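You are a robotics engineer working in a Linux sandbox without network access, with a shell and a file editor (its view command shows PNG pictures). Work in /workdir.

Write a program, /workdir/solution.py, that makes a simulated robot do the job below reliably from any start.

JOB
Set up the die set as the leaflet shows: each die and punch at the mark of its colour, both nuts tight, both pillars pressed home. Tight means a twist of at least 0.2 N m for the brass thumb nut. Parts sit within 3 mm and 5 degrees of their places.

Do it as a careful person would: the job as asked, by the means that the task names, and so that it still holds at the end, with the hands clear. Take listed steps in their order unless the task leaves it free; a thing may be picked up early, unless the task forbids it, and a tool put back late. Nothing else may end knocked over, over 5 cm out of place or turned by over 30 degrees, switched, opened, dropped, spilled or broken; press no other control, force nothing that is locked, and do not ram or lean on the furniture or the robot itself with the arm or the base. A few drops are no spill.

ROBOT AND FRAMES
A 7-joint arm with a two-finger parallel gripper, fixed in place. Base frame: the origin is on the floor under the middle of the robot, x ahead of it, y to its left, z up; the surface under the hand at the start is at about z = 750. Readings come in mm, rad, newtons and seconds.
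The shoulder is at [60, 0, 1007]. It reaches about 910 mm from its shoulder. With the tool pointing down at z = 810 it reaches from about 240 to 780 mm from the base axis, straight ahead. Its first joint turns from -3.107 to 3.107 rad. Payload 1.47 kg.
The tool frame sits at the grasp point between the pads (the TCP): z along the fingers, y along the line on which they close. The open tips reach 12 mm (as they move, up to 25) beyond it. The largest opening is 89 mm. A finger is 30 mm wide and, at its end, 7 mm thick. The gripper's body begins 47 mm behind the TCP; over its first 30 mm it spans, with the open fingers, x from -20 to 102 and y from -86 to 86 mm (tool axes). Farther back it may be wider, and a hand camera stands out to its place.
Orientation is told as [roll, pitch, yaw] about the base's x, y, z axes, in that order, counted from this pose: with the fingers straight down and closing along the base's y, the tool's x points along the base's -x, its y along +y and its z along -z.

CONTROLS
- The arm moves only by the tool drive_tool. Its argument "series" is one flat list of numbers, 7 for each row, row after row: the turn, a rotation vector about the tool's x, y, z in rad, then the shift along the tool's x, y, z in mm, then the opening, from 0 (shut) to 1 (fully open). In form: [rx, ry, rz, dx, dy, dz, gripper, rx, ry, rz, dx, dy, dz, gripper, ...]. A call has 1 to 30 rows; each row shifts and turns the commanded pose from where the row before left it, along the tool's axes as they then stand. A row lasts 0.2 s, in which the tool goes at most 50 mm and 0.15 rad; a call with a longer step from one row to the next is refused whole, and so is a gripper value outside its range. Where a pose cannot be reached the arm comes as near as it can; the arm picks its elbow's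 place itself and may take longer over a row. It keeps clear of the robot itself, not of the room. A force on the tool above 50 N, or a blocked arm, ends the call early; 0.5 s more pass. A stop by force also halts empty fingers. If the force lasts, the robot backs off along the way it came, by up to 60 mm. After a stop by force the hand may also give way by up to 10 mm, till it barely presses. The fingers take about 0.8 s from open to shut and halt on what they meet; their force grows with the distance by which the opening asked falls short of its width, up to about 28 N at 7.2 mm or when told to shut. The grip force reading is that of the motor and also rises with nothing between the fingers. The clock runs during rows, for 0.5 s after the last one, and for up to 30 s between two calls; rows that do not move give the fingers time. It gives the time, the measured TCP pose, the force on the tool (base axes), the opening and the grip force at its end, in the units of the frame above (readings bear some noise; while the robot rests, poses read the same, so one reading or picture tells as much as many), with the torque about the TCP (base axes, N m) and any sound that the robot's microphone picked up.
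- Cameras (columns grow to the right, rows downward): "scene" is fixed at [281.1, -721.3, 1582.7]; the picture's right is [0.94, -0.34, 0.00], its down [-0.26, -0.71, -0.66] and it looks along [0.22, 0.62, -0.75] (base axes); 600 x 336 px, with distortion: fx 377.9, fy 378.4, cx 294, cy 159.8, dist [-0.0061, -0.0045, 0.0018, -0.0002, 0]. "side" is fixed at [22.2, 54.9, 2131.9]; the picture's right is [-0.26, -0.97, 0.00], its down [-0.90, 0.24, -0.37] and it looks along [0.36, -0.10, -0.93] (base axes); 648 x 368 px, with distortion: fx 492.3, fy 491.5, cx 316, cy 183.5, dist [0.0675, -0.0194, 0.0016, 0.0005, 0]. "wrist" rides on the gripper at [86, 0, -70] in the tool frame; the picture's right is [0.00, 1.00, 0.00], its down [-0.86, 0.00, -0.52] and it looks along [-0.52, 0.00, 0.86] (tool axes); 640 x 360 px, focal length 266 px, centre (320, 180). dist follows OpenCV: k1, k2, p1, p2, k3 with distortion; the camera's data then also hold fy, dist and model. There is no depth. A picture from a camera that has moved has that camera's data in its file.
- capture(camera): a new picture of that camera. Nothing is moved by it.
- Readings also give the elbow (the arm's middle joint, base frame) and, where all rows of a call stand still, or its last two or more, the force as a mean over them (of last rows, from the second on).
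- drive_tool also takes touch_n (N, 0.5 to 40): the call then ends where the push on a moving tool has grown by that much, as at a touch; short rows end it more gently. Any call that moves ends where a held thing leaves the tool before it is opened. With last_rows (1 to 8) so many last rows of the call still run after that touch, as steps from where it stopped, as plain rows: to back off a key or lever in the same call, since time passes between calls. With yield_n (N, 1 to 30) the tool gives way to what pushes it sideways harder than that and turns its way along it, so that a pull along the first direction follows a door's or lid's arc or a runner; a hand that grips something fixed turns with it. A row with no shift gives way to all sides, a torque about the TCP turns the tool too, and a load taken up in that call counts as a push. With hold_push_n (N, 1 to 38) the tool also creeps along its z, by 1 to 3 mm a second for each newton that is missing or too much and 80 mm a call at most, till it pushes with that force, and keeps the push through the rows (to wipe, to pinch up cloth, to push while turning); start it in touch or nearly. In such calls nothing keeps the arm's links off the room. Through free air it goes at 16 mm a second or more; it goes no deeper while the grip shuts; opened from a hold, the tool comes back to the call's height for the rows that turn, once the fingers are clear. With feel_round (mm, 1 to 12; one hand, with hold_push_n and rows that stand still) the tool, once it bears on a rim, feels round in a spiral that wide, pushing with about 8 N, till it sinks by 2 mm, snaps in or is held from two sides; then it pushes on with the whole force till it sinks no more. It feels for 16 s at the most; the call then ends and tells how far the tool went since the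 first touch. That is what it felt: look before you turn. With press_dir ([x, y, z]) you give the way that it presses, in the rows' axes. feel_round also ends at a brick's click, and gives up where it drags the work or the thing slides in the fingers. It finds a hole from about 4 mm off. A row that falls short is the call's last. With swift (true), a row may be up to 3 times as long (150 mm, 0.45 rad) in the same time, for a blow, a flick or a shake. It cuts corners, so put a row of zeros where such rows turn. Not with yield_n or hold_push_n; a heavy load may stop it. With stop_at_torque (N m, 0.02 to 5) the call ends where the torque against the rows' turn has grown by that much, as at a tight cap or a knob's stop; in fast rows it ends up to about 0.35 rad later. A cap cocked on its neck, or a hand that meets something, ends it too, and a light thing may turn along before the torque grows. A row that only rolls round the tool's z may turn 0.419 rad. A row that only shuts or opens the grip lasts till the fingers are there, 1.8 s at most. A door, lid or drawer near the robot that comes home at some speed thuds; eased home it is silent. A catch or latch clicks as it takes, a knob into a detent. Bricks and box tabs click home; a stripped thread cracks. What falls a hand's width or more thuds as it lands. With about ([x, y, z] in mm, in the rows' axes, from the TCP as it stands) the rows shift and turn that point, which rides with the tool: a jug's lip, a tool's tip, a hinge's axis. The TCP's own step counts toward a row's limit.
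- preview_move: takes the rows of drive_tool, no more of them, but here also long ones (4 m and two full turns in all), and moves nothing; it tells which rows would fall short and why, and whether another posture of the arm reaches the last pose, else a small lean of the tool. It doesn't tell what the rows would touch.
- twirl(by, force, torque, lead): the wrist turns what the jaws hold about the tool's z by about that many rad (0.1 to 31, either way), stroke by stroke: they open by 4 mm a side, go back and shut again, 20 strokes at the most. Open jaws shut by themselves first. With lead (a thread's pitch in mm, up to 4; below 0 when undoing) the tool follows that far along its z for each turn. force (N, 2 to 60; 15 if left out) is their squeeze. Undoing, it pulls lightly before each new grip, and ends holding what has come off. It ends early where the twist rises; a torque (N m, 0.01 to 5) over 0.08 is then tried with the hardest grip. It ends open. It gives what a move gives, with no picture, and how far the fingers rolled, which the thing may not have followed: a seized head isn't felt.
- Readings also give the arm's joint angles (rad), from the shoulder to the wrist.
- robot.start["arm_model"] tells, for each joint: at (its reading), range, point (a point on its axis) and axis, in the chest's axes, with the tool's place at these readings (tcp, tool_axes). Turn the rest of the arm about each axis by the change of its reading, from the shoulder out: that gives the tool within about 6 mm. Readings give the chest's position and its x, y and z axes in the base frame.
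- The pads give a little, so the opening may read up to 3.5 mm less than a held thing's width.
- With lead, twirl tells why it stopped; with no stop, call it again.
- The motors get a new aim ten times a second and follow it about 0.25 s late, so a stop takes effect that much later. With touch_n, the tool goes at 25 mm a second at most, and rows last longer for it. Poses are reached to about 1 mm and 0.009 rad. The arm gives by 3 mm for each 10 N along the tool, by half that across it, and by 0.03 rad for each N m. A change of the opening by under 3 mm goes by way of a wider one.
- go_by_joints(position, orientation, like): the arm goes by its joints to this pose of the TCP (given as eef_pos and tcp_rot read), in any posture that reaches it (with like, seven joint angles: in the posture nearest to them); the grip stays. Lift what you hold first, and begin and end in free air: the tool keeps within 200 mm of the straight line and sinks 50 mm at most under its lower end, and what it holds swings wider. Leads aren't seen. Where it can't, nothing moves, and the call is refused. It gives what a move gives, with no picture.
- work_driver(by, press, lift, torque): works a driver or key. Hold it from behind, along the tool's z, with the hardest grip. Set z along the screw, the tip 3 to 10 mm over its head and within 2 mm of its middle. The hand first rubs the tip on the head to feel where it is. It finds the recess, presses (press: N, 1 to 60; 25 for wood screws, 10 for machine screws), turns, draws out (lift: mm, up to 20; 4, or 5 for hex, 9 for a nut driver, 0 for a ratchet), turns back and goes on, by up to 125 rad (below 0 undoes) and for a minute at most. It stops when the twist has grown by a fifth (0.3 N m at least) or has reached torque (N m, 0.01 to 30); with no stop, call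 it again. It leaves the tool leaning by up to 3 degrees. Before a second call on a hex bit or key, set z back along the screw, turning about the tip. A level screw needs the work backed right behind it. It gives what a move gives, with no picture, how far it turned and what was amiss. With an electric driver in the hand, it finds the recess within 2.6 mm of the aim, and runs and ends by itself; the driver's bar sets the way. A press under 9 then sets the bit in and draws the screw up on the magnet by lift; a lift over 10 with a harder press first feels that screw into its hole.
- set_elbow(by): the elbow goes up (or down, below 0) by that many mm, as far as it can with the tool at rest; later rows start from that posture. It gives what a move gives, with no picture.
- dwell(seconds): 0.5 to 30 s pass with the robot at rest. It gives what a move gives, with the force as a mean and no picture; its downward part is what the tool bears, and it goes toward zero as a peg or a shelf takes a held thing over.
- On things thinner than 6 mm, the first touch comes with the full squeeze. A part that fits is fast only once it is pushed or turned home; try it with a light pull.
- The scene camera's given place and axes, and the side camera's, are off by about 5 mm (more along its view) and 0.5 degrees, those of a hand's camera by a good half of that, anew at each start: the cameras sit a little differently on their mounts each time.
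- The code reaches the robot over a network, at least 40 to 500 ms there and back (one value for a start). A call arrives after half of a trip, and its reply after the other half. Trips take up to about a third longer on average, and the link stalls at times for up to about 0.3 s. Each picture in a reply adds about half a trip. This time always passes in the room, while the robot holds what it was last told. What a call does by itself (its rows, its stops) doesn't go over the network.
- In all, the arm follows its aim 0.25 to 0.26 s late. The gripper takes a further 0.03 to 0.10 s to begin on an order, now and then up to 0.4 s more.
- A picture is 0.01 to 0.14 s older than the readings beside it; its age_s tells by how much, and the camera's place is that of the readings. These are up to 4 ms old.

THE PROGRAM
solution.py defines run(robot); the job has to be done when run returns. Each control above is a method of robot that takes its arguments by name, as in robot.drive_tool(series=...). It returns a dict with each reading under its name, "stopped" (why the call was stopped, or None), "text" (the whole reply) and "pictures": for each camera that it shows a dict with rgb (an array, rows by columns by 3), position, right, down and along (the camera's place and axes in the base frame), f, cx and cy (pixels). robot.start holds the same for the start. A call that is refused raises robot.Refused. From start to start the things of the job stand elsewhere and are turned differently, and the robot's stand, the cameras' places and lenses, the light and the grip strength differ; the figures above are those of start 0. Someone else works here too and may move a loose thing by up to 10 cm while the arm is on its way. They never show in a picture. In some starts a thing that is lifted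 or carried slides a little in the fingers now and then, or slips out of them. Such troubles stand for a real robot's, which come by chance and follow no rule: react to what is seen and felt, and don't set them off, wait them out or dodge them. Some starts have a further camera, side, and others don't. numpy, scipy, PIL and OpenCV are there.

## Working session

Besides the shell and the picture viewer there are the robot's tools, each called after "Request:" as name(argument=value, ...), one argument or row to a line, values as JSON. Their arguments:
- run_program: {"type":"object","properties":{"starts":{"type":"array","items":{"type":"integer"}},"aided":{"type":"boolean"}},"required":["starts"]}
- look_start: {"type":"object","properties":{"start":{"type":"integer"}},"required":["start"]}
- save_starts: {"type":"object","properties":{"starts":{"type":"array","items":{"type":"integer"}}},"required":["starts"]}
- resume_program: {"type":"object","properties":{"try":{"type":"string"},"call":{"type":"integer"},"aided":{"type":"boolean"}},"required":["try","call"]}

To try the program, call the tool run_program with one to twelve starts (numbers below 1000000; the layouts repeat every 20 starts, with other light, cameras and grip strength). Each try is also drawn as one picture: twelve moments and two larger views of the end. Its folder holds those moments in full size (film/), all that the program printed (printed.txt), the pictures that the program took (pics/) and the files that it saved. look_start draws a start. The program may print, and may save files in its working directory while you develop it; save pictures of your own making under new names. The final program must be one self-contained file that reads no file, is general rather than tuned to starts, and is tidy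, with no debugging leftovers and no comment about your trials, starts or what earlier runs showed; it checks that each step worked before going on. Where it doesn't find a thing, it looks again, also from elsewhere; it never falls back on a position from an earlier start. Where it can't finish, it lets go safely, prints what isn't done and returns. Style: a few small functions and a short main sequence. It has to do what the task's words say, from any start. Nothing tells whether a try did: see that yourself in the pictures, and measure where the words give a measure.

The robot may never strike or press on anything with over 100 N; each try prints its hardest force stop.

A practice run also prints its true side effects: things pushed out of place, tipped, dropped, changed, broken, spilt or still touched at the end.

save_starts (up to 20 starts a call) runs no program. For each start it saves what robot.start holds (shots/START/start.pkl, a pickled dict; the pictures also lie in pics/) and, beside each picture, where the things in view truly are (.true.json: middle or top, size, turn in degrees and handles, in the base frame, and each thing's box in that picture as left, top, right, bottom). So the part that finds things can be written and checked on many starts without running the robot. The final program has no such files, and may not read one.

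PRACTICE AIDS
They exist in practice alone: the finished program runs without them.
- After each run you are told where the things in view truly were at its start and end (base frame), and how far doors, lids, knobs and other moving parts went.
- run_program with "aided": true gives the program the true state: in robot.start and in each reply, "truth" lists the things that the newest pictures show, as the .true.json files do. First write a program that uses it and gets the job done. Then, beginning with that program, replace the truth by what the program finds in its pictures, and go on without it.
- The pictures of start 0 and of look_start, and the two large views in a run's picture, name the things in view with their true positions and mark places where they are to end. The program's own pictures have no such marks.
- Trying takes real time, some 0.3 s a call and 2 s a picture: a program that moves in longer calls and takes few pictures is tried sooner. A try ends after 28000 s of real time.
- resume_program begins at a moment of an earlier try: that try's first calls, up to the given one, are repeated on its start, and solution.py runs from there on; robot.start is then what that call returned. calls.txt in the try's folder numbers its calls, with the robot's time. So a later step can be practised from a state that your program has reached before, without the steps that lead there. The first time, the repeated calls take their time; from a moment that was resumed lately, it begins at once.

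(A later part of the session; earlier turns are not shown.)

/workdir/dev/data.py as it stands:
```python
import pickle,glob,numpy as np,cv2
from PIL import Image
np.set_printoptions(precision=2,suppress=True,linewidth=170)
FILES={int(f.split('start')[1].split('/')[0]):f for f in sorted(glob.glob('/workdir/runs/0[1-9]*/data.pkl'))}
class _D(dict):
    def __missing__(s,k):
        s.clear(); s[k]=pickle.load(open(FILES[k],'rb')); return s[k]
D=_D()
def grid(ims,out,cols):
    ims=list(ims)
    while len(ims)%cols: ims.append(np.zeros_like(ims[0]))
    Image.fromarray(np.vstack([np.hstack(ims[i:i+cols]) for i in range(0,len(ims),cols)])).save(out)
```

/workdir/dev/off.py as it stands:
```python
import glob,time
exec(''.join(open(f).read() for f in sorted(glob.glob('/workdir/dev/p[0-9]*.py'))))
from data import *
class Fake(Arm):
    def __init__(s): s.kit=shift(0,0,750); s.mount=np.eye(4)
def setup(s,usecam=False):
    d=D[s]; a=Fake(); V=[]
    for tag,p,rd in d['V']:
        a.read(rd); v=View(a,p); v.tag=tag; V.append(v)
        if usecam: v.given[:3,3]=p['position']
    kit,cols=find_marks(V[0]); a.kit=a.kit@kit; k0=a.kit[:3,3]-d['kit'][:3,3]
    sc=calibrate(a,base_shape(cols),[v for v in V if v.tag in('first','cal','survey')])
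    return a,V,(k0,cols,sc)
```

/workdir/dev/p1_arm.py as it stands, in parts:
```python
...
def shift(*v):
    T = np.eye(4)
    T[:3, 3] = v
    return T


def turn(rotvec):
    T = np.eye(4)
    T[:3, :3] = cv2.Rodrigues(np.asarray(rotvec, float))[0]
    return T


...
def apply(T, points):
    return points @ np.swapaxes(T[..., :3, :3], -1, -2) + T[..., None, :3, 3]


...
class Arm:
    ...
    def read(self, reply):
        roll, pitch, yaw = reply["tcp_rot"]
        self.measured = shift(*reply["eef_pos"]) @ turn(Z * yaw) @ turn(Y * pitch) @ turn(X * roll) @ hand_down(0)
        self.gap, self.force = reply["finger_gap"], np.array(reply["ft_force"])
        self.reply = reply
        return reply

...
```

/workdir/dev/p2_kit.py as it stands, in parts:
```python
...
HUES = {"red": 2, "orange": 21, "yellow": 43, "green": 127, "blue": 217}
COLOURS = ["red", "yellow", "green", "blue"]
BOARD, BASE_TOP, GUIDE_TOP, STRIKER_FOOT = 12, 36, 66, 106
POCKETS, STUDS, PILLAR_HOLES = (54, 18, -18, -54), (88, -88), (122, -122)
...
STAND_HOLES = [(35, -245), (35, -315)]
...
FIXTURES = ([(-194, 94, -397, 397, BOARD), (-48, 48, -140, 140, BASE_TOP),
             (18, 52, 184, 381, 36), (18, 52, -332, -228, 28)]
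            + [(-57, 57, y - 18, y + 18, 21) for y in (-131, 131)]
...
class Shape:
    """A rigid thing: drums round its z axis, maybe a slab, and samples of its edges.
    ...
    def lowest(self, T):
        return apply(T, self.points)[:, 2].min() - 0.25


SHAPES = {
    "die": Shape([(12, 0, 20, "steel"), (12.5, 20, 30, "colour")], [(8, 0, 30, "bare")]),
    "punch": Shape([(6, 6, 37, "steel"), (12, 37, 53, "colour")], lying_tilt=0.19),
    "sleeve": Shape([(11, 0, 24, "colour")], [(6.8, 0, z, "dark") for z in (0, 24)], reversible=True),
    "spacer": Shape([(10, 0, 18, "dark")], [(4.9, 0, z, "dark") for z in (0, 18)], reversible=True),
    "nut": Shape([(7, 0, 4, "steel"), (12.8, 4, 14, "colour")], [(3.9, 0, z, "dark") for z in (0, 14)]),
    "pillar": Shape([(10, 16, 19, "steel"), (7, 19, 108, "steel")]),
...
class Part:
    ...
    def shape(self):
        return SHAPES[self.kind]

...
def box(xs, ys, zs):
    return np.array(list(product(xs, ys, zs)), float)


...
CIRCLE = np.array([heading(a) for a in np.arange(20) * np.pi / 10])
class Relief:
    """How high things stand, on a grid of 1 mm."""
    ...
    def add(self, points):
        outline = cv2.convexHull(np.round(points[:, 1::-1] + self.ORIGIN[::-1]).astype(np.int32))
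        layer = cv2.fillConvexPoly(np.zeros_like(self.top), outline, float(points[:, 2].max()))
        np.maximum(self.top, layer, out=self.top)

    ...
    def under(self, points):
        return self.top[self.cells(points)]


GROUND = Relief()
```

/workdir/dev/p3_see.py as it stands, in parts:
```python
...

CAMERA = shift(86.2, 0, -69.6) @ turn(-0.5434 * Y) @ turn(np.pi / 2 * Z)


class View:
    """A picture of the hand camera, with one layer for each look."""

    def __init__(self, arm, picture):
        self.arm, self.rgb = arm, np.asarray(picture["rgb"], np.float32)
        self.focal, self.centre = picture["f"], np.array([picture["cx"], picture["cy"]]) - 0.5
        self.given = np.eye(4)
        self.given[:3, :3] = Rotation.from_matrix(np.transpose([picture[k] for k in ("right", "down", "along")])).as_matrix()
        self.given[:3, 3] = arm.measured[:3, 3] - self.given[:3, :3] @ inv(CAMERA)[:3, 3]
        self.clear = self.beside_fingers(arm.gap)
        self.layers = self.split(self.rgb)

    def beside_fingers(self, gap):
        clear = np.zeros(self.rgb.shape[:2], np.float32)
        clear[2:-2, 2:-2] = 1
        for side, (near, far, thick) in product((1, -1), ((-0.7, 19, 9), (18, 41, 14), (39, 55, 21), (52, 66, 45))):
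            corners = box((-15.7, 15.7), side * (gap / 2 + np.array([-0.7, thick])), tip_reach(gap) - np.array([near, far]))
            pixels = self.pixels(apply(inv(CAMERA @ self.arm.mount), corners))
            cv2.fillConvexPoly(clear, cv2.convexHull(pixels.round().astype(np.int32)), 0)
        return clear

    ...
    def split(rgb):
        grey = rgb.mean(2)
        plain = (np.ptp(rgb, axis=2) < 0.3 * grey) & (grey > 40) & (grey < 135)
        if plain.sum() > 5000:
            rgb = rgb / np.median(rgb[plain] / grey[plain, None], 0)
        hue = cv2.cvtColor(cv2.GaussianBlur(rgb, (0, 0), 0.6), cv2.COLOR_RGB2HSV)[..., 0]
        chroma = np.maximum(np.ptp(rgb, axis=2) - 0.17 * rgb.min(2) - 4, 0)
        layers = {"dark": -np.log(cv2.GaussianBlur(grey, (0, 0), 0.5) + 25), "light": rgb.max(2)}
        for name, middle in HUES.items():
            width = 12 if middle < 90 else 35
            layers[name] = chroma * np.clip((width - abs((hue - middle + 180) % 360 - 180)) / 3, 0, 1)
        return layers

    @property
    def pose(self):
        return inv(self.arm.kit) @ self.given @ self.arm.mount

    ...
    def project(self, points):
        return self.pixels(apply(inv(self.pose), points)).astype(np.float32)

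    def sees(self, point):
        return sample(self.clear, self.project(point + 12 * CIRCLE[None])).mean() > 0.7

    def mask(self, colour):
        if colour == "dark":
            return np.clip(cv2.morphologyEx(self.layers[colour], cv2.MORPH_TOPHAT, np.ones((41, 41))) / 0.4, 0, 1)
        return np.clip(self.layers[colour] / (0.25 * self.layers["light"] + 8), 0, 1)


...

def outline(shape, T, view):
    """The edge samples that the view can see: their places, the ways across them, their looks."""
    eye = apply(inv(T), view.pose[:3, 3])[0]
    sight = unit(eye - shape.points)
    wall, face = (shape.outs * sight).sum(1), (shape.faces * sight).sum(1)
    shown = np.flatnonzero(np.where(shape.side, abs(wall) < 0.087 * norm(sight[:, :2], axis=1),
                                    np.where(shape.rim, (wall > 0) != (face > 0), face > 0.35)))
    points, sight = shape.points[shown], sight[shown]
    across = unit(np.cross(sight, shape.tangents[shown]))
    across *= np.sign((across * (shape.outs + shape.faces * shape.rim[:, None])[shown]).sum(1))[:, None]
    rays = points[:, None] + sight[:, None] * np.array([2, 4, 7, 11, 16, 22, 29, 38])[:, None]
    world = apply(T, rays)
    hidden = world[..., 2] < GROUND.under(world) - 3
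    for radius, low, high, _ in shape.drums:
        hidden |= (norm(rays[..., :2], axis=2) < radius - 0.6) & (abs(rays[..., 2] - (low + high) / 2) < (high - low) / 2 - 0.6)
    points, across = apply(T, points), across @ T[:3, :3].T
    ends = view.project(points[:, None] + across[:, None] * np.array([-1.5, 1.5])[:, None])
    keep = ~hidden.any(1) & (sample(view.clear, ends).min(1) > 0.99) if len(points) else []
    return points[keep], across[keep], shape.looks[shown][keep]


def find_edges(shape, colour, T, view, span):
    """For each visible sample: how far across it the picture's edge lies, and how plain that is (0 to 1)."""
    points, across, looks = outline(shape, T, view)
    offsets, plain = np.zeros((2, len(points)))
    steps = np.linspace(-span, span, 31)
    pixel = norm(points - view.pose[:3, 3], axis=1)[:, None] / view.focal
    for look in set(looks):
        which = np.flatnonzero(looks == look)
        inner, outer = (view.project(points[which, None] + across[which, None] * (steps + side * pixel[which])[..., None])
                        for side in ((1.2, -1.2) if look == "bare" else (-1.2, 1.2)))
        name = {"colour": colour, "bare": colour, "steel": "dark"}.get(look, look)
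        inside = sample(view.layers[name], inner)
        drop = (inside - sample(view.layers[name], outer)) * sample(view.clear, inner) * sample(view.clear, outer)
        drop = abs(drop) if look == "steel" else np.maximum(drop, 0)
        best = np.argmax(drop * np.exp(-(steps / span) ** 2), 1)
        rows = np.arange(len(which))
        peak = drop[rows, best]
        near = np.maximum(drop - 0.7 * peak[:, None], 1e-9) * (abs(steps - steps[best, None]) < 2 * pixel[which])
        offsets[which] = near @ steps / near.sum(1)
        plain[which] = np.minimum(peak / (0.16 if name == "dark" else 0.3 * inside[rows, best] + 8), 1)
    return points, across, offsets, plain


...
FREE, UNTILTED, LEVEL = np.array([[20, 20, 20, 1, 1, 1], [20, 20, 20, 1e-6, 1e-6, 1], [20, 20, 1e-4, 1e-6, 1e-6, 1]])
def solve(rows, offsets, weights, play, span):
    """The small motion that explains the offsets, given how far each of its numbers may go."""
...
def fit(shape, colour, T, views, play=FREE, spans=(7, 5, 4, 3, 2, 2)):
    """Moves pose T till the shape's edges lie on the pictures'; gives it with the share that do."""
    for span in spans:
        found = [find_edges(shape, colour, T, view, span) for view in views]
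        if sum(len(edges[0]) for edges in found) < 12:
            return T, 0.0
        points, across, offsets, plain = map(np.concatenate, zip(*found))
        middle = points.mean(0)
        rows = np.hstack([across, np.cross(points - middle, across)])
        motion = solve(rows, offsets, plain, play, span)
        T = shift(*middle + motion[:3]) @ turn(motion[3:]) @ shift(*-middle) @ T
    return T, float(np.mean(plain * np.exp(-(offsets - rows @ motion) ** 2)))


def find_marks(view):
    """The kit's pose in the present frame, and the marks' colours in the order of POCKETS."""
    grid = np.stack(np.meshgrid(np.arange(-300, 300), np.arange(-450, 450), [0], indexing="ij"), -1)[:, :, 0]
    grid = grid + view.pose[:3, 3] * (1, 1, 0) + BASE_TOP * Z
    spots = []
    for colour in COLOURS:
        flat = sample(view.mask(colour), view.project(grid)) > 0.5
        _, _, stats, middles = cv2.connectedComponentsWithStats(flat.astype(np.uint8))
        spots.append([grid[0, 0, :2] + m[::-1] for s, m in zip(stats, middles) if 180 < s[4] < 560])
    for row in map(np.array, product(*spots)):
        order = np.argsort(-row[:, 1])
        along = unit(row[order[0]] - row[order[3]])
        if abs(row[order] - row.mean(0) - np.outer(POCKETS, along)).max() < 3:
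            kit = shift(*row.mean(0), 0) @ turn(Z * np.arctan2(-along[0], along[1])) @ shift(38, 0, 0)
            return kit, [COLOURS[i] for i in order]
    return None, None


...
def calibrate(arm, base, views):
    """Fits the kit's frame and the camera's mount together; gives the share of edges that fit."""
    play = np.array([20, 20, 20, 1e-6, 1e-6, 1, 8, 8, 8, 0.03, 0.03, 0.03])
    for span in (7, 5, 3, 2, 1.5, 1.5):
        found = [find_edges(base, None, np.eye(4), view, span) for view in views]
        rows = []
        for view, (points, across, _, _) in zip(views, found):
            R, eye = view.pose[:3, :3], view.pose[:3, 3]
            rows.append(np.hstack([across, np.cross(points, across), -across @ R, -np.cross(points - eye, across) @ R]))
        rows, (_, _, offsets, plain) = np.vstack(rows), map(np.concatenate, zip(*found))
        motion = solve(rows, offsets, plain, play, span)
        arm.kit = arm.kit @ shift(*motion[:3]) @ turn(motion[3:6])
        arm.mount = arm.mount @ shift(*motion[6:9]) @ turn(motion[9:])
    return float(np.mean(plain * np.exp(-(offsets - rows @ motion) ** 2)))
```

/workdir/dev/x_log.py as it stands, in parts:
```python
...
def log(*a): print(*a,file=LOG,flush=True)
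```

View /workdir/tmp/a.png

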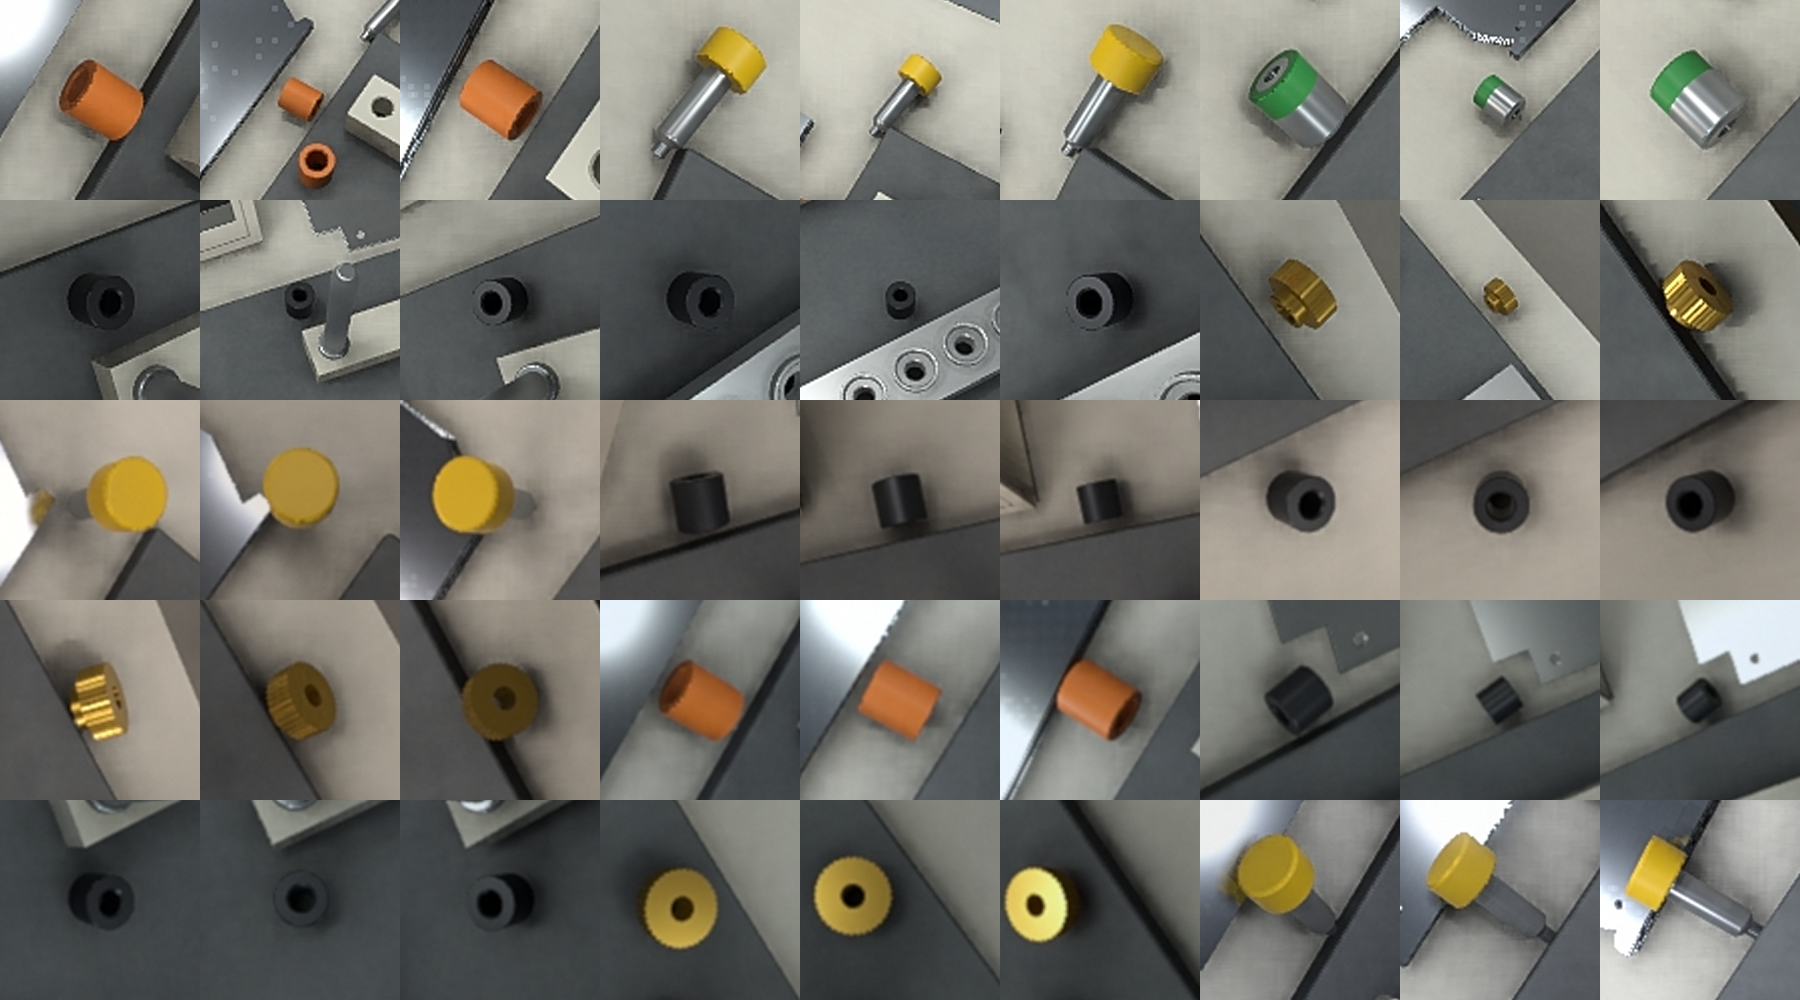

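```bash
cd /workdir && python3 - <<'E'
s=open('dev/p3_see.py').read()
s=s.replace('''        self.arm, self.rgb = arm, np.asarray(picture["rgb"], np.float32)
''','''        self.arm, self.layers = arm, self.split(np.asarray(picture["rgb"], np.float32))
        self.rgb = picture["rgb"]  # dev
''')
s=s.replace('''        self.layers = self.split(self.rgb)
''','')
s=s.replace('''np.zeros(self.rgb.shape[:2], np.float32)''','''np.zeros_like(self.layers["dark"])''')
s=s.replace('''        layers = {"dark": -np.log(cv2.GaussianBlur(grey, (0, 0), 0.5) + 25), "light": rgb.max(2)}
''','''        layers = {"dark": 100 * np.log(280 / (cv2.GaussianBlur(grey, (0, 0), 0.5) + 25)), "light": rgb.max(2)}
''')
s=s.replace('''        return layers
''','''        layers["blot"] = cv2.morphologyEx(layers["dark"], cv2.MORPH_TOPHAT, np.ones((45, 45)))
        return {name: cv2.convertScaleAbs(layer) for name, layer in layers.items()}
''')
old=s[s.index('    def mask(self'):s.index('def outline')]
new='''    def mask(self, colour, pixels):
        """How surely these pixels show the colour, from 0 to 1."""
        if colour == "dark":
            return np.minimum(sample(self.layers["blot"], pixels) / 35, 1)
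        return np.minimum(sample(self.layers[colour], pixels) / (0.3 * sample(self.layers["light"], pixels) + 8), 1)


def sample(layer, pixels):
    return cv2.remap(layer, pixels, None, cv2.INTER_LINEAR).astype(np.float32)


'''
s=s.replace(old,new)
s=s.replace('(0.16 if name == "dark"','(16 if name == "dark"')
s=s.replace('flat = sample(view.mask(colour), view.project(grid)) > 0.5','flat = view.mask(colour, view.project(grid)) > 0.5')
open('dev/p3_see.py','w').write(s)
s=open('dev/p2_kit.py').read()
s=s.replace('12, 36, 66, 106','12, 36, 66, 104')
open('dev/p2_kit.py','w').write(s)
E
cat > dev/p4_find.py <<'E'


# ---------------------------------------------------------------- finding the parts

def table_grid(step, heights):
    return np.stack(np.meshgrid(np.arange(-430, 200, step), np.arange(-480, 600, step), heights, indexing="ij"), -1)


def nearest_views(views, point, count=4):
    return sorted((v for v in views if v.sees(point)), key=lambda v: norm(v.pose[:3, 3] - point))[:count]


def blend(views, grid, reading):
    """The mean over the views of a reading at the grid's points, with the nearer views counting more."""
    points = grid.reshape(len(grid), -1, 3).astype(np.float32)
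    total, weight = 0, 0.1
    for view in views:
        pixels = view.project(points)
        trust = sample(view.clear, pixels) * np.minimum(330 / norm(points - view.pose[:3, 3], axis=2), 1) ** 6
        total, weight = total + trust * np.array(reading(view, pixels)), weight + trust
    return (total / weight).reshape(-1, *grid.shape[:3])


def find_spots(views, colours, relief):
    """For each colour, the places at which the views agree on a lump of it, plainest first."""
    grid, found = table_grid(4, np.arange(2, 100, 4)), {}
    masks = blend(views, grid, lambda view, pixels: [view.mask(colour, pixels) for colour in colours])
    for colour, mask in zip(colours, masks):
        lump = ndimage.gaussian_filter(mask ** 4 * (grid[..., 2] > relief.under(grid)), (1.8, 1.8, 1.2), mode="constant")
        found[colour] = []
        while len(found[colour]) < 8 and lump.max() > 0.05:
            spot = grid[np.unravel_index(lump.argmax(), lump.shape)]
            found[colour].append((spot, lump.max()))
            lump[norm(grid - spot, axis=-1) < 21] = 0
    return found
E
cat > tmp/t7.py <<'E'
import sys; sys.path.insert(0,'dev')
from off import *
for s in map(int,sys.argv[1:]):
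    a,V,_=setup(s); V=[v for v in V if v.tag[0]!='close']; print('start',s)
    tr=[dict(t,c=apply(inv(a.kit),np.array(t['centre']))[0]) for t in D[s]['truth']]
    t0=time.time()
    plates=[Part(t['name'],'dark',shift(*t['c'])@turn(Z*np.radians(t['yaw']+90))@shift(0,0,-8 if 'guide' in t['name'] else -10)) for t in tr if 'plate' in t['name']]
    F=find_spots(V,[*HUES,'dark'],Relief(plates)); hit=set()
    for col,S in F.items():
        o=''
        for sp,sc in S:
            i=np.argmin([norm(t['c']-sp) for t in tr]); ok=norm(tr[i]['c']-sp)<(25 if 'punch' in tr[i]['name'] else 16) and (col in tr[i]['name'] or {'orange':'sleeve','dark':'spacer'}.get(col,'-') in tr[i]['name'])
            if ok: hit.add(i)
            o+=f' {sc:.2f}' + ('' if ok else str(tuple(sp.tolist())).replace(' ',''))
        print('  ',col,o)
    print('  missed',[(t['name'],t['c'].round()) for i,t in enumerate(tr) if i not in hit and 'plate' not in t['name']],round(time.time()-t0))
E
export OMP_NUM_THREADS=1; /usr/bin/time -v python3 tmp/t7.py 27 37 36 2>&1 | grep -v "^\s[A-LN-Z]"
```

```text
bash: line 165: /usr/bin/time: No such file or directory
```

```bash
cd /workdir && export OMP_NUM_THREADS=1; python3 tmp/t7.py 27 37 36 2>&1
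```

```text
start 27
   red  0.69 0.32(-38,52,42) 0.22 0.13(34,264,78) 0.12 0.11(-150,304,38) 0.10 0.09(26,244,74)
   orange  0.69 0.62 0.61 0.55 0.27(-18,372,46) 0.26(22,408,34) 0.23(-226,196,30) 0.14(14,432,2)
   yellow  0.55(-66,-416,14) 0.51 0.43(6,-356,26) 0.34(-38,16,42) 0.29 0.24(126,392,34) 0.20(-58,-412,34) 0.18(10,-348,46)
   green  0.55 0.21 0.19(-38,-16,42) 0.08 0.07(22,164,74) 0.06(14,184,70)
   blue  0.65 0.30(-38,-52,42) 0.29 0.19 0.15(82,320,78) 0.09(90,300,66) 0.07 0.07(110,312,58)
   dark  0.89(70,-288,26) 0.88(70,-264,26) 0.88(70,300,30) 0.87(70,236,26) 0.86(70,276,30) 0.85(70,324,30) 0.83(66,-296,46) 0.83(66,256,38)
  missed [('spacer ring', array([  75., -236.,   21.])), ('spacer ring', array([ -87., -281.,   21.]))] 4
start 37
   red  0.54 0.35(-38,52,42) 0.22 0.14(90,244,14) 0.12 0.11(-94,296,38) 0.10(70,236,18) 0.07(-106,312,46)
   orange  0.68 0.67 0.62 0.60 0.29(-214,356,34) 0.29(-214,140,30) 0.27(-50,384,46) 0.20(-190,224,18)
   yellow  0.70(-54,-312,22) 0.64 0.55(6,-412,10) 0.47 0.37(78,424,66) 0.35(-38,16,42) 0.29 0.28(10,-404,30)
   green  0.59 0.22(-38,-20,42) 0.10 0.10 0.10(62,172,78) 0.08 0.07(70,160,58) 0.06(70,192,74)
   blue  0.64 0.32(-38,-52,42) 0.24 0.21 0.14(98,332,66) 0.08(-150,256,42) 0.08(118,324,62) 0.08(126,324,42)
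   dark  0.87(70,236,30) 0.86(134,-104,66) 0.83(66,220,46) 0.81(134,-80,66) 0.80(130,-96,86) 0.80(134,-128,62) 0.78(66,200,66) 0.78(78,292,22)
  missed [('spacer ring', array([ 110., -215.,    9.])), ('spacer ring', array([-218., -220.,    9.]))] 4
start 36
   red  0.68 0.33(-38,52,42) 0.25 0.14 0.12(-146,300,42) 0.11(34,264,78) 0.09(42,236,58) 0.08(54,256,66)
   orange  0.71 0.70 0.56 0.54 0.34(6,416,30) 0.28(110,372,34) 0.27(-86,172,46) 0.19(-2,436,26)
   yellow  0.72 0.65(-18,-376,22) 0.59(-58,-344,26) 0.38(-14,-368,42) 0.35(-38,16,42) 0.30 0.29 0.21(-58,-336,46)
   green  0.60 0.24(-38,-16,42) 0.12 0.12 0.07(14,168,78) 0.07(6,196,62) 0.06(-6,176,66) 0.05
   blue  0.64 0.32(-38,-52,42) 0.27 0.14 0.11(34,304,78) 0.10(-126,256,42) 0.09(42,292,58) 0.07
   dark  0.89(70,284,26) 0.88(70,260,26) 0.88(70,308,26) 0.87(70,332,26) 0.85(66,240,38) 0.84(66,-304,26) 0.83(62,272,42) 0.82(62,296,42)
  missed [('spacer ring', array([ 111., -263.,    9.])), ('spacer ring', array([  -2., -230.,   21.]))] 4
```

```bash
cd /workdir && python3 - <<'E'
s=open('dev/p3_see.py').read()
s=s.replace('''        layers["blot"] = cv2.morphologyEx(layers["dark"], cv2.MORPH_TOPHAT, np.ones((45, 45)))
        return {name: cv2.convertScaleAbs(layer) for name, layer in layers.items()}
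''','''        layers = {name: cv2.convertScaleAbs(layer) for name, layer in layers.items()}
        smooth = cv2.medianBlur(layers["dark"], 3)
        layers["blot"] = smooth - np.max([cv2.morphologyEx(smooth, cv2.MORPH_OPEN, line) for line in STROKES], 0)
        return layers
''')
s=s.replace('''turn(np.pi / 2 * Z)

''','''turn(np.pi / 2 * Z)
STROKES = [np.uint8((abs(cells @ across) < 0.55) & (norm(cells, axis=2) < 25))
           for cells in [box(range(-25, 26), range(-25, 26), [0]).reshape(51, 51, 3)] for across in CIRCLE[:10]]

''',1)
open('dev/p3_see.py','w').write(s)
s=open('dev/p4_find.py').read()
s=s.replace("lump[norm(grid - spot, axis=-1) < 21] = 0","lump[norm(grid[:, :, 0, :2] - spot[:2], axis=2) < 22] = 0")
s=s.replace("mask ** 4","mask ** 3")
open('dev/p4_find.py','w').write(s)
E
export OMP_NUM_THREADS=1; python3 tmp/t7.py 27 37 36 2>&1;  python3 tmp/t7.py 20 21 22 23 24 25 26 28 29 31 32 34 35 38 39 2>&1 | grep -v "red\|orange\|yellow\|green\|blue"
```

```text
start 27
   red  0.72 0.35(-38,52,42) 0.26 0.10(-146,296,38) 0.08(50,240,58) 0.06(-150,324,38) 0.05(50,272,58) 0.05(22,236,58)
   orange  0.72 0.66 0.65 0.60 0.13(-222,188,26) 0.10(-2,364,26) 0.09(6,432,10) 0.08(-230,72,14)
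   yellow  0.58(-66,-416,14) 0.55 0.47(6,-356,26) 0.36(-38,16,42) 0.33 0.11(-22,-356,94) 0.10(-178,224,38) 0.07(-150,228,38)
   green  0.59 0.24 0.23(-38,-16,42) 0.06(14,192,58) 0.05(14,160,62)
   blue  0.67 0.33(-38,-52,42) 0.32 0.07(106,304,54) 0.05(74,304,62)
   dark  0.52(-234,204,10) 0.40 0.38(-234,264,10) 0.31(-14,376,22) 0.28(2,56,42) 0.28 0.26(-214,56,22) 0.24(2,20,42)
  missed [] 3
start 37
   red  0.57 0.37(-38,52,42) 0.26 0.11(-102,300,38) 0.08 0.06(130,-64,30)
   orange  0.71 0.70 0.66 0.64 0.19(-166,188,46) 0.19(-206,136,30) 0.17(-194,224,22) 0.09(-66,408,26)
   yellow  0.73(-54,-312,22) 0.67 0.59(6,-412,10) 0.37(-38,16,42) 0.34 0.16 0.09 0.09(18,-392,34)
   green  0.63 0.26(-38,-20,42) 0.13 0.06(78,164,58)
   blue  0.66 0.34(-38,-52,42) 0.29 0.07(-146,240,38) 0.06 0.06(-150,268,38)
   dark  0.49 0.42 0.39(-218,356,10) 0.36(-218,148,10) 0.31(-50,388,18) 0.26(2,56,42) 0.26(-174,204,22) 0.26(2,20,42)
  missed [] 3
start 36
   red  0.71 0.36(-38,52,42) 0.30 0.10(-146,296,38) 0.07(50,240,58) 0.06(-150,324,38)
   orange  0.74 0.73 0.60 0.58 0.15(-82,156,50) 0.12(-102,196,22) 0.11(-10,440,10) 0.08(-10,408,10)
   yellow  0.75 0.69(-18,-376,22) 0.63(-58,-344,26) 0.37(-38,16,42) 0.34 0.11(-2,-360,30) 0.11(-26,360,78) 0.10
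   green  0.64 0.27(-38,-16,42) 0.15 0.07(-2,192,58)
   blue  0.67 0.35(-38,-52,42) 0.32 0.08(-122,272,38) 0.07(50,296,58) 0.06(-122,240,38)
   dark  0.51(-202,320,14) 0.40 0.33 0.30(-86,172,22) 0.26(114,380,22) 0.25(2,-56,42) 0.23(2,56,42) 0.22(6,20,42)
  missed [] 3
start 20
   dark  0.63 0.52 0.35(-234,336,10) 0.29(22,412,22) 0.29(2,-52,42) 0.29(86,420,22) 0.27(-18,316,34) 0.24(6,20,42)
  missed [] 3
start 21
   dark  0.58 0.41 0.36(-222,256,10) 0.28(2,56,42) 0.28(-162,420,22) 0.27(74,344,34) 0.25(2,20,42) 0.24(-214,32,22)
  missed [] 3
start 22
   dark  0.48 0.34 0.34(118,404,22) 0.30(-42,-432,10) 0.28(14,420,22) 0.25(2,56,42) 0.24(82,208,34) 0.24(-190,312,34)
  missed [] 3
start 23
   dark  0.32 0.26(-82,-12,34) 0.23(-126,176,34) 0.22(2,20,42) 0.20(2,-16,42) 0.20(2,56,42) 0.20(-82,120,34) 0.18(2,-56,42)
  missed [('spacer ring', array([-186.,   50.,   21.]))] 3
start 24
   dark  0.38(-206,420,10) 0.37 0.31 0.28(-46,176,34) 0.27(2,-52,42) 0.26(2,20,42) 0.26(-78,232,26) 0.24(-210,220,22)
  missed [] 3
start 25
   dark  0.48 0.40(-234,260,10) 0.34 0.33(-118,432,10) 0.29(62,412,22) 0.29(106,344,22) 0.26(-82,84,34) 0.25(78,296,34)
  missed [] 3
start 26
   dark  0.37 0.32 0.30(30,420,22) 0.30(-154,200,22) 0.28(-70,244,18) 0.28(-18,352,34) 0.26(142,128,74) 0.22(6,56,42)
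  missed [] 3
start 28
   dark  0.39 0.38(-222,180,10) 0.35 0.26(-14,364,18) 0.24(90,348,34) 0.23(2,-56,42) 0.22(-82,-20,38) 0.22(6,56,42)
  missed [] 2
start 29
   dark  0.32(2,-52,42) 0.30 0.25 0.24(-18,380,34) 0.23(2,-16,42) 0.23(-182,264,34) 0.23(146,200,70) 0.23(2,20,42)
  missed [] 3
start 31
   dark  0.43 0.34 0.30(-90,420,22) 0.30(142,172,66) 0.28(2,-56,42) 0.26(-86,348,34) 0.25(2,-16,42) 0.25(138,136,62)
  missed [] 3
start 32
   dark  0.65 0.43 0.28(-174,196,22) 0.24(-78,-44,34) 0.23(2,56,42) 0.23(142,196,62) 0.21(6,20,42) 0.21(138,160,58)
  missed [] 3
start 34
   dark  0.62(-234,120,10) 0.43 0.32 0.32(-222,284,10) 0.26(2,56,42) 0.24(90,368,34) 0.23(6,20,42) 0.23(2,-56,42)
  missed [] 3
start 35
   dark  0.40 0.32(-234,336,10) 0.31(-234,256,14) 0.29 0.25(-118,356,34) 0.25(-186,256,34) 0.25(-82,8,34) 0.24(6,20,42)
  missed [] 3
start 38
   dark  0.53 0.44 0.31(-238,352,10) 0.28(-214,404,22) 0.27(90,416,22) 0.25(86,20,34) 0.24(2,-56,42) 0.24(-98,100,34)
  missed [] 3
start 39
   dark  0.43(-218,292,10) 0.39 0.37 0.30(-82,164,22) 0.27(-94,384,34) 0.27(-94,328,34) 0.23(146,192,66) 0.23(2,56,42)
  missed [] 2
```

```bash
cd /workdir && python3 - <<'E'
s=open('dev/p4_find.py').read()
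s=s[:s.index('def find_spots')]+'''def find_lumps(views, colour, relief):
    """The places at which the views agree on a lump of this colour above the relief, plainest first."""
    grid = table_grid(4, np.arange(2, 100, 4))
    mask = blend(views, grid, lambda view, pixels: view.mask(colour, pixels))[0]
    free = grid[..., 2] > ndimage.maximum_filter(relief.top, 5)[relief.cells(grid)]
    lump, spots = ndimage.gaussian_filter(mask ** 3 * free, (1.8, 1.8, 1.2), mode="constant"), []
    while len(spots) < 14 and lump.max() > 0.03:
        spots.append(grid[np.unravel_index(lump.argmax(), lump.shape)])
        lump[norm(grid[:, :, 0, :2] - spots[-1][:2], axis=2) < 22] = 0
    return spots


def find_bars(views, half_x, half_y, heights):
    """Poses of level rectangles of this size along whose sides the views agree on edges."""
    grid, found = table_grid(2, heights), []

    def slopes(view, pixels):
        flat = sample(view.layers["dark"], pixels).reshape(grid.shape[:3])
        slope = sum(way * np.gradient(flat, axis=axis) for axis, way in enumerate((1, 1j)))
        return slope ** 2 / (abs(slope) ** 2 + 36)
    edges = blend(views, grid, slopes)[0]
    ticks = np.arange(-640, 640, 2)
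    square = box(ticks, ticks, [0]).reshape(len(ticks), -1, 3)
    for angle in np.radians(np.arange(0, 180, 2)):
        turned = apply(turn(Z * angle), square)
        cells = np.float32((turned - grid[0, 0, 0])[..., 1::-1] / 2)
        for level, height in enumerate(heights):
            aligned = sample(np.float32((edges[..., level] * np.exp(-2j * angle)).real), cells)
            sides = cv2.dilate(cv2.blur(aligned, (half_y, 1)), np.ones((3, 1)))
            ends = cv2.dilate(cv2.blur(-aligned, (1, half_x)), np.ones((1, 7)))
            score = (np.minimum(np.roll(sides, half_x // 2, 0), np.roll(sides, -half_x // 2, 0))
                     + 0.2 * (np.roll(ends, half_y // 2, 1) + np.roll(ends, -half_y // 2, 1)))
            for _ in range(3):
                i, j = np.unravel_index(score.argmax(), score.shape)
                found.append((score[i, j], shift(*turned[i, j, :2], height) @ turn(Z * angle)))
                cv2.circle(score, (int(j), int(i)), 20, 0, -1)
    return [T for _, T in sorted(found, key=lambda f: -f[0])[:30]]


def overlap(shape, colour, T, views):
    """How well the part's coloured silhouette and the pictures' patches of that colour cover each other."""
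    both = either = 1e-9
    for view in views:
        eye, middle = apply(inv(T), view.pose[:3, 3])[0], view.project(apply(T, shape.head * Z))[0]
        scale = view.focal / norm(eye - shape.head * Z) / 2
        patches = [(radius, (low, high), look != "steel") for radius, low, high, look in shape.drums]
        patches = patches if eye[2] > shape.neck else patches[::-1]
        if eye[2] > shape.height and "bare" in shape.looks:
            patches.append((8, [shape.height], False))
        drawn = np.zeros((96, 96), np.uint8)
        for radius, ends, coloured in patches:
            rims = view.project(apply(T, np.vstack([radius * CIRCLE + z * Z for z in ends])))
            cv2.fillConvexPoly(drawn, cv2.convexHull(np.int32((rims - middle) / scale + 48.5)), int(coloured))
        pixels = np.float32((np.indices((96, 96)).T - 48) * scale + middle)
        near, mask = cv2.dilate(drawn, np.ones((17, 17))) * sample(view.clear, pixels), view.mask(colour, pixels) > 0.75
        both, either = both + (near * (drawn & mask)).sum(), either + (near * (drawn | mask)).sum()
    return both / (either + 1)


def resting_poses(shape, headings=12):
    """The ways in which a round part rests on a level surface, with its head's middle at the origin."""
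    lying = [turn(Z * a) @ turn(Y * (np.pi / 2 - shape.lying_tilt))
             for a in np.arange(headings // (1 + shape.reversible)) * 2 * np.pi / headings]
    return [T @ shift(0, 0, -shape.head) for T in [np.eye(4)] + [turn(Y * np.pi)] * (not shape.reversible) + lying]


def afloat(shape, T):
    points = apply(T, shape.points)
    return not (points[:, 2].min() > -4 and (points[:, 2] - GROUND.under(points)).min() < 5)


def identify(shape, colour, spot, views):
    """The best fit of a round part near the spot, as (score, pose). Resting flat on board or table is favoured."""
    def rated(bonus, T, score):
        return (score + overlap(shape, colour, T, views)) / 2 + bonus - 0.1 * afloat(shape, T), T
    views, found = nearest_views(views, spot), []
    rough = [rated(0, *fit(shape, colour, shift(*spot) @ T, views, UNTILTED, (7, 5, 3))) for T in resting_poses(shape)]
    for _, T in sorted(rough, key=lambda f: -f[0])[:3]:
        found.append(rated(0, *fit(shape, colour, T, views)))
        found.append(rated(0.015, *fit(shape, colour, T, views, UNTILTED, (3, 2, 2))))
        T = found[-1][1]
        for rise in (-shape.lowest(T), BOARD - shape.lowest(T)):
            if abs(rise) < 4:
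                found.append(rated(0.04, *fit(shape, colour, shift(0, 0, rise) @ T, views, LEVEL, (3, 2, 2))))
    return max(found, key=lambda f: f[0])
'''
open('dev/p4_find.py','w').write(s)
s=open('dev/p2_kit.py').read()
s=s.replace('"nut": Shape([(7, 0, 4, "steel")','"nut": Shape([(7, 0, 4, "colour")')
s=s.replace('Shape([(6, 6, 37, "steel")','Shape([(3, 0, 6, "steel"), (6, 6, 37, "steel")')
s=s.replace('''(18, 52, -332, -228, 28)]''','''(18, 52, -332, -228, 28), (-130, 75, 443, 600, 8)]''')
open('dev/p2_kit.py','w').write(s)
s=open('dev/p3_see.py').read()
s=s.replace('''    return points, across, offsets, plain
''','''    return points, across, offsets, plain, np.where((looks == "steel") & (colour != "dark"), 0.3, 1)
''')
s=s.replace('''how far across it the picture's edge lies, and how plain that is (0 to 1)."""''','''how far across it the picture's edge lies, how plain that is (0 to 1), its weight."""''')
s=s.replace('''        points, across, offsets, plain = map''','''        points, across, offsets, plain, weights = map''')
s=s.replace('''        motion = solve(rows, offsets, plain, play, span)
        T =''','''        motion = solve(rows, offsets, plain * weights, play, span)
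        T =''')
s=s.replace('''    return T, float(np.mean(plain * np.exp(-(offsets - rows @ motion) ** 2)))''','''    return T, np.average(plain * np.exp(-(offsets - rows @ motion) ** 2), weights=weights)''')
s=s.replace("(points, across, _, _)","(points, across, *_)").replace("(_, _, offsets, plain)","(_, _, offsets, plain, _)")
open('dev/p3_see.py','w').write(s)
E
cat > tmp/t8.py <<'E'
import sys; sys.path.insert(0,'dev')
from off import *
for s in map(int,sys.argv[1:]):
    a,V,_=setup(s); V=[v for v in V if v.tag[0]!='close']; print('start',s)
    tr=[dict(t,c=apply(inv(a.kit),np.array(t['centre']))[0]) for t in D[s]['truth'] if 'plate' in t['name']]
    for t in tr:
        t0=time.time(); sh=SHAPES[t['name']]; B=find_bars(V,*sh.slab[:2],(12,22,32)); t1=time.time(); R=[]
        for T in B:
            T,sc=fit(sh,'dark',T@shift(0,0,-12),nearest_views(V,T[:3,3],6),FREE,(10,10,7,5,4,3,2,2))
            e=apply(T,Z*sh.height/2)[0]-t['c']; R.append((sc,e,T))
        ok=[i for i,r in enumerate(R) if norm(r[1])<4]; b=max(R,key=lambda r:r[0]); T=b[2]
        print('  ',t['name'],ok[:4],len(ok),f'{b[0]:.2f}',b[1],'yaw',round((np.degrees(np.arctan2(T[1,1],T[0,1]))-t['yaw']+90)%180-90,1),'tilt',np.degrees(np.arccos(T[2,2])).round(1),t['tilt'],'other %.2f'%max([r[0] for r in R if norm(r[1])>15]+[0]),round(t1-t0,1),round(time.time()-t1,1))
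    for x,y in STAND_HOLES+[(0,122),(-30,-300)]:
        T,sc=fit(SHAPES['pillar'],'dark',shift(x,y,14),nearest_views(V,np.array([x,y,60]),6),UNTILTED,(3,2,2)); print('   P',T[:3,3].round(1),round(sc,2),end='')
    print()
E
export OMP_NUM_THREADS=1; (python3 tmp/t8.py 27 37 24 28 > tmp/o1.txt 2>&1 &  python3 tmp/t8.py 34 38 39 23 >tmp/o2.txt 2>&1; wait); cat tmp/o1.txt tmp/o2.txt
```

```text
start 27
Traceback (most recent call last):
  File "/workdir/tmp/t8.py", line 7, in <module>
    t0=time.time(); sh=SHAPES[t['name']]; B=find_bars(V,*sh.slab[:2],(12,22,32)); t1=time.time(); R=[]
                                            ~~~~~~~~~^^^^^^^^^^^^^^^^^^^^^^^^^^^
  File "<string>", line 519, in find_bars
  File "<string>", line 495, in blend
ValueError: operands could not be broadcast together with shapes (315,1620) (315,540,3) 
start 34
Traceback (most recent call last):
  File "/workdir/tmp/t8.py", line 7, in <module>
    t0=time.time(); sh=SHAPES[t['name']]; B=find_bars(V,*sh.slab[:2],(12,22,32)); t1=time.time(); R=[]
                                            ~~~~~~~~~^^^^^^^^^^^^^^^^^^^^^^^^^^^
  File "<string>", line 519, in find_bars
  File "<string>", line 495, in blend
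ValueError: operands could not be broadcast together with shapes (315,1620) (315,540,3) 
```

```bash
cd /workdir && python3 - <<'E'
s=open('dev/p4_find.py').read()
old=s[s.index('    points = grid.reshape'):s.index('def find_lumps')]
new='''    total, weight = 0, 0.1
    for view in views:
        pixels = view.project(grid)
        trust = sample(view.clear, pixels) * np.minimum(330 / norm(grid - view.pose[:3, 3], axis=-1), 1) ** 6
        total, weight = total + trust * reading(view, pixels), weight + trust
    return total / weight


'''
s=s.replace(old,new).replace("view.mask(colour, pixels))[0]","view.mask(colour, pixels))").replace("slopes)[0]","slopes)").replace(".reshape(grid.shape[:3])","")
open('dev/p4_find.py','w').write(s)
s=open('dev/p3_see.py').read()
s=s.replace('''    return cv2.remap(layer, pixels, None, cv2.INTER_LINEAR).astype(np.float32)''','''    values = cv2.remap(layer, pixels.reshape(len(pixels), -1, 2), None, cv2.INTER_LINEAR)
    return values.reshape(pixels.shape[:-1]).astype(np.float32)''')
s=s.replace('''        return self.pixels(apply(inv(self.pose), points)).astype(np.float32)''','''        local = apply(inv(self.pose), points.reshape(-1, 3))
        return self.pixels(local).astype(np.float32).reshape(*points.shape[:-1], 2)''')
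open('dev/p3_see.py','w').write(s)
E
export OMP_NUM_THREADS=1; (python3 tmp/t8.py 27 37 24 28 > tmp/o1.txt 2>&1 &  python3 tmp/t8.py 34 38 39 23 >tmp/o2.txt 2>&1; wait); cat tmp/o1.txt tmp/o2.txt
```

```text
start 27
   guide plate [0, 1, 2, 3] 14 0.76 [-0.27  0.26 -2.14] yaw -0.0 tilt 0.4 0 other 0.50 3.0 1.3
   striker plate [4, 6, 7, 10] 7 0.71 [-0.42  0.04 -1.01] yaw -0.2 tilt 3.9 4 other 0.47 3.0 1.4
   P [  35.2 -245.    11.6] 0.64   P [  35.3 -314.9   11.3] 0.62   P [  0.2 122.1  14.1] 0.25   P [ -29.9 -299.9   17.1] 0.08
start 37
   guide plate [0, 1, 2, 3] 13 0.68 [-0.01  0.06 -1.67] yaw 0.1 tilt 1.2 0 other 0.49 2.8 1.3
   striker plate [7, 10, 13, 14] 6 0.72 [ 0.35  0.06 -0.16] yaw 0.2 tilt 4.4 4 other 0.64 2.7 1.4
   P [  35.4 -244.9   11.1] 0.62   P [  35.5 -315.2   11.2] 0.56   P [  0.1 122.2  15.2] 0.25   P [ -30.1 -300.    15. ] 0.13
start 24
   guide plate [0, 1, 2, 3] 13 0.80 [-0.27  0.12 -1.51] yaw -0.0 tilt 0.3 0 other 0.57 2.6 1.1
   striker plate [2, 3, 9, 10] 7 0.75 [ 0.1  -0.14  0.57] yaw -0.2 tilt 8.7 9 other 0.46 2.6 1.4
   P [  35. -245.   11.] 0.66   P [  34.9 -315.1   11. ] 0.73   P [  0.3 122.2  13.4] 0.27   P [ -29.8 -298.8   17.6] 0.18
start 28
   guide plate [0, 1, 2, 3] 13 0.61 [-0.45  0.83 -1.91] yaw -0.0 tilt 1.8 0 other 0.47 2.6 1.3
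   striker plate [3, 7, 8, 11] 11 0.66 [ 0.11  0.09 -0.52] yaw 0.2 tilt 4.7 5 other 0.47 2.7 1.4
   P [  35.3 -244.7   11.3] 0.58   P [  35.2 -315.    10.8] 0.53   P [  0.3 122.   15.1] 0.27   P [ -31.2 -300.    17.2] 0.15
start 34
   guide plate [0, 1, 2, 3] 13 0.69 [-0.12  0.52 -1.2 ] yaw -0.0 tilt 1.2 0 other 0.50 2.9 1.3
   striker plate [2, 4, 13, 14] 8 0.71 [ 0.77 -0.08  0.2 ] yaw 0.1 tilt 4.4 4 other 0.59 2.8 1.3
   P [  35.3 -244.5   10.9] 0.63   P [  35.3 -314.9   12.2] 0.51   P [  0.1 122.   14.8] 0.26   P [ -29.2 -299.2   16.4] 0.13
start 38
   guide plate [0, 1, 2, 3] 13 0.62 [ 0.    0.28 -1.35] yaw 0.0 tilt 1.4 0 other 0.45 2.6 1.3
   striker plate [1, 3, 4, 12] 6 0.77 [ 0.26 -0.31 -0.45] yaw 0.5 tilt 16.0 16 other 0.44 2.6 1.4
   P [  35.6 -244.6   11.5] 0.61   P [  35.6 -315.    11.2] 0.52   P [  0.  121.9  15.6] 0.24   P [ -29.4 -301.1   15.3] 0.14
start 39
   guide plate [0, 1, 2, 3] 13 0.68 [-0.27  0.26 -2.19] yaw -0.0 tilt 0.8 0 other 0.48 2.7 1.3
   striker plate [0, 3, 7, 11] 6 0.78 [ 0.05 -0.06 -0.17] yaw 0.5 tilt 15.8 16 other 0.41 2.7 1.4
   P [  35.2 -244.8   11.4] 0.64   P [  35.3 -315.2   11.9] 0.57   P [  0.2 122.   14.6] 0.27   P [ -30.  -299.2   16.1] 0.09
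start 23
   guide plate [0, 1, 2, 4] 15 0.68 [-0.25  0.74 -1.66] yaw -0.0 tilt 1.3 0 other 0.52 2.7 1.2
   striker plate [2, 12, 18, 19] 5 0.65 [-0.35  0.25 -0.62] yaw -0.0 tilt 0.1 0 other 0.50 2.9 1.3
   P [  34.8 -245.    10.8] 0.62   P [  34.8 -314.9   10.5] 0.62   P [  0.  121.9  14.8] 0.25   P [ -29.7 -302.    16.4] 0.25
```

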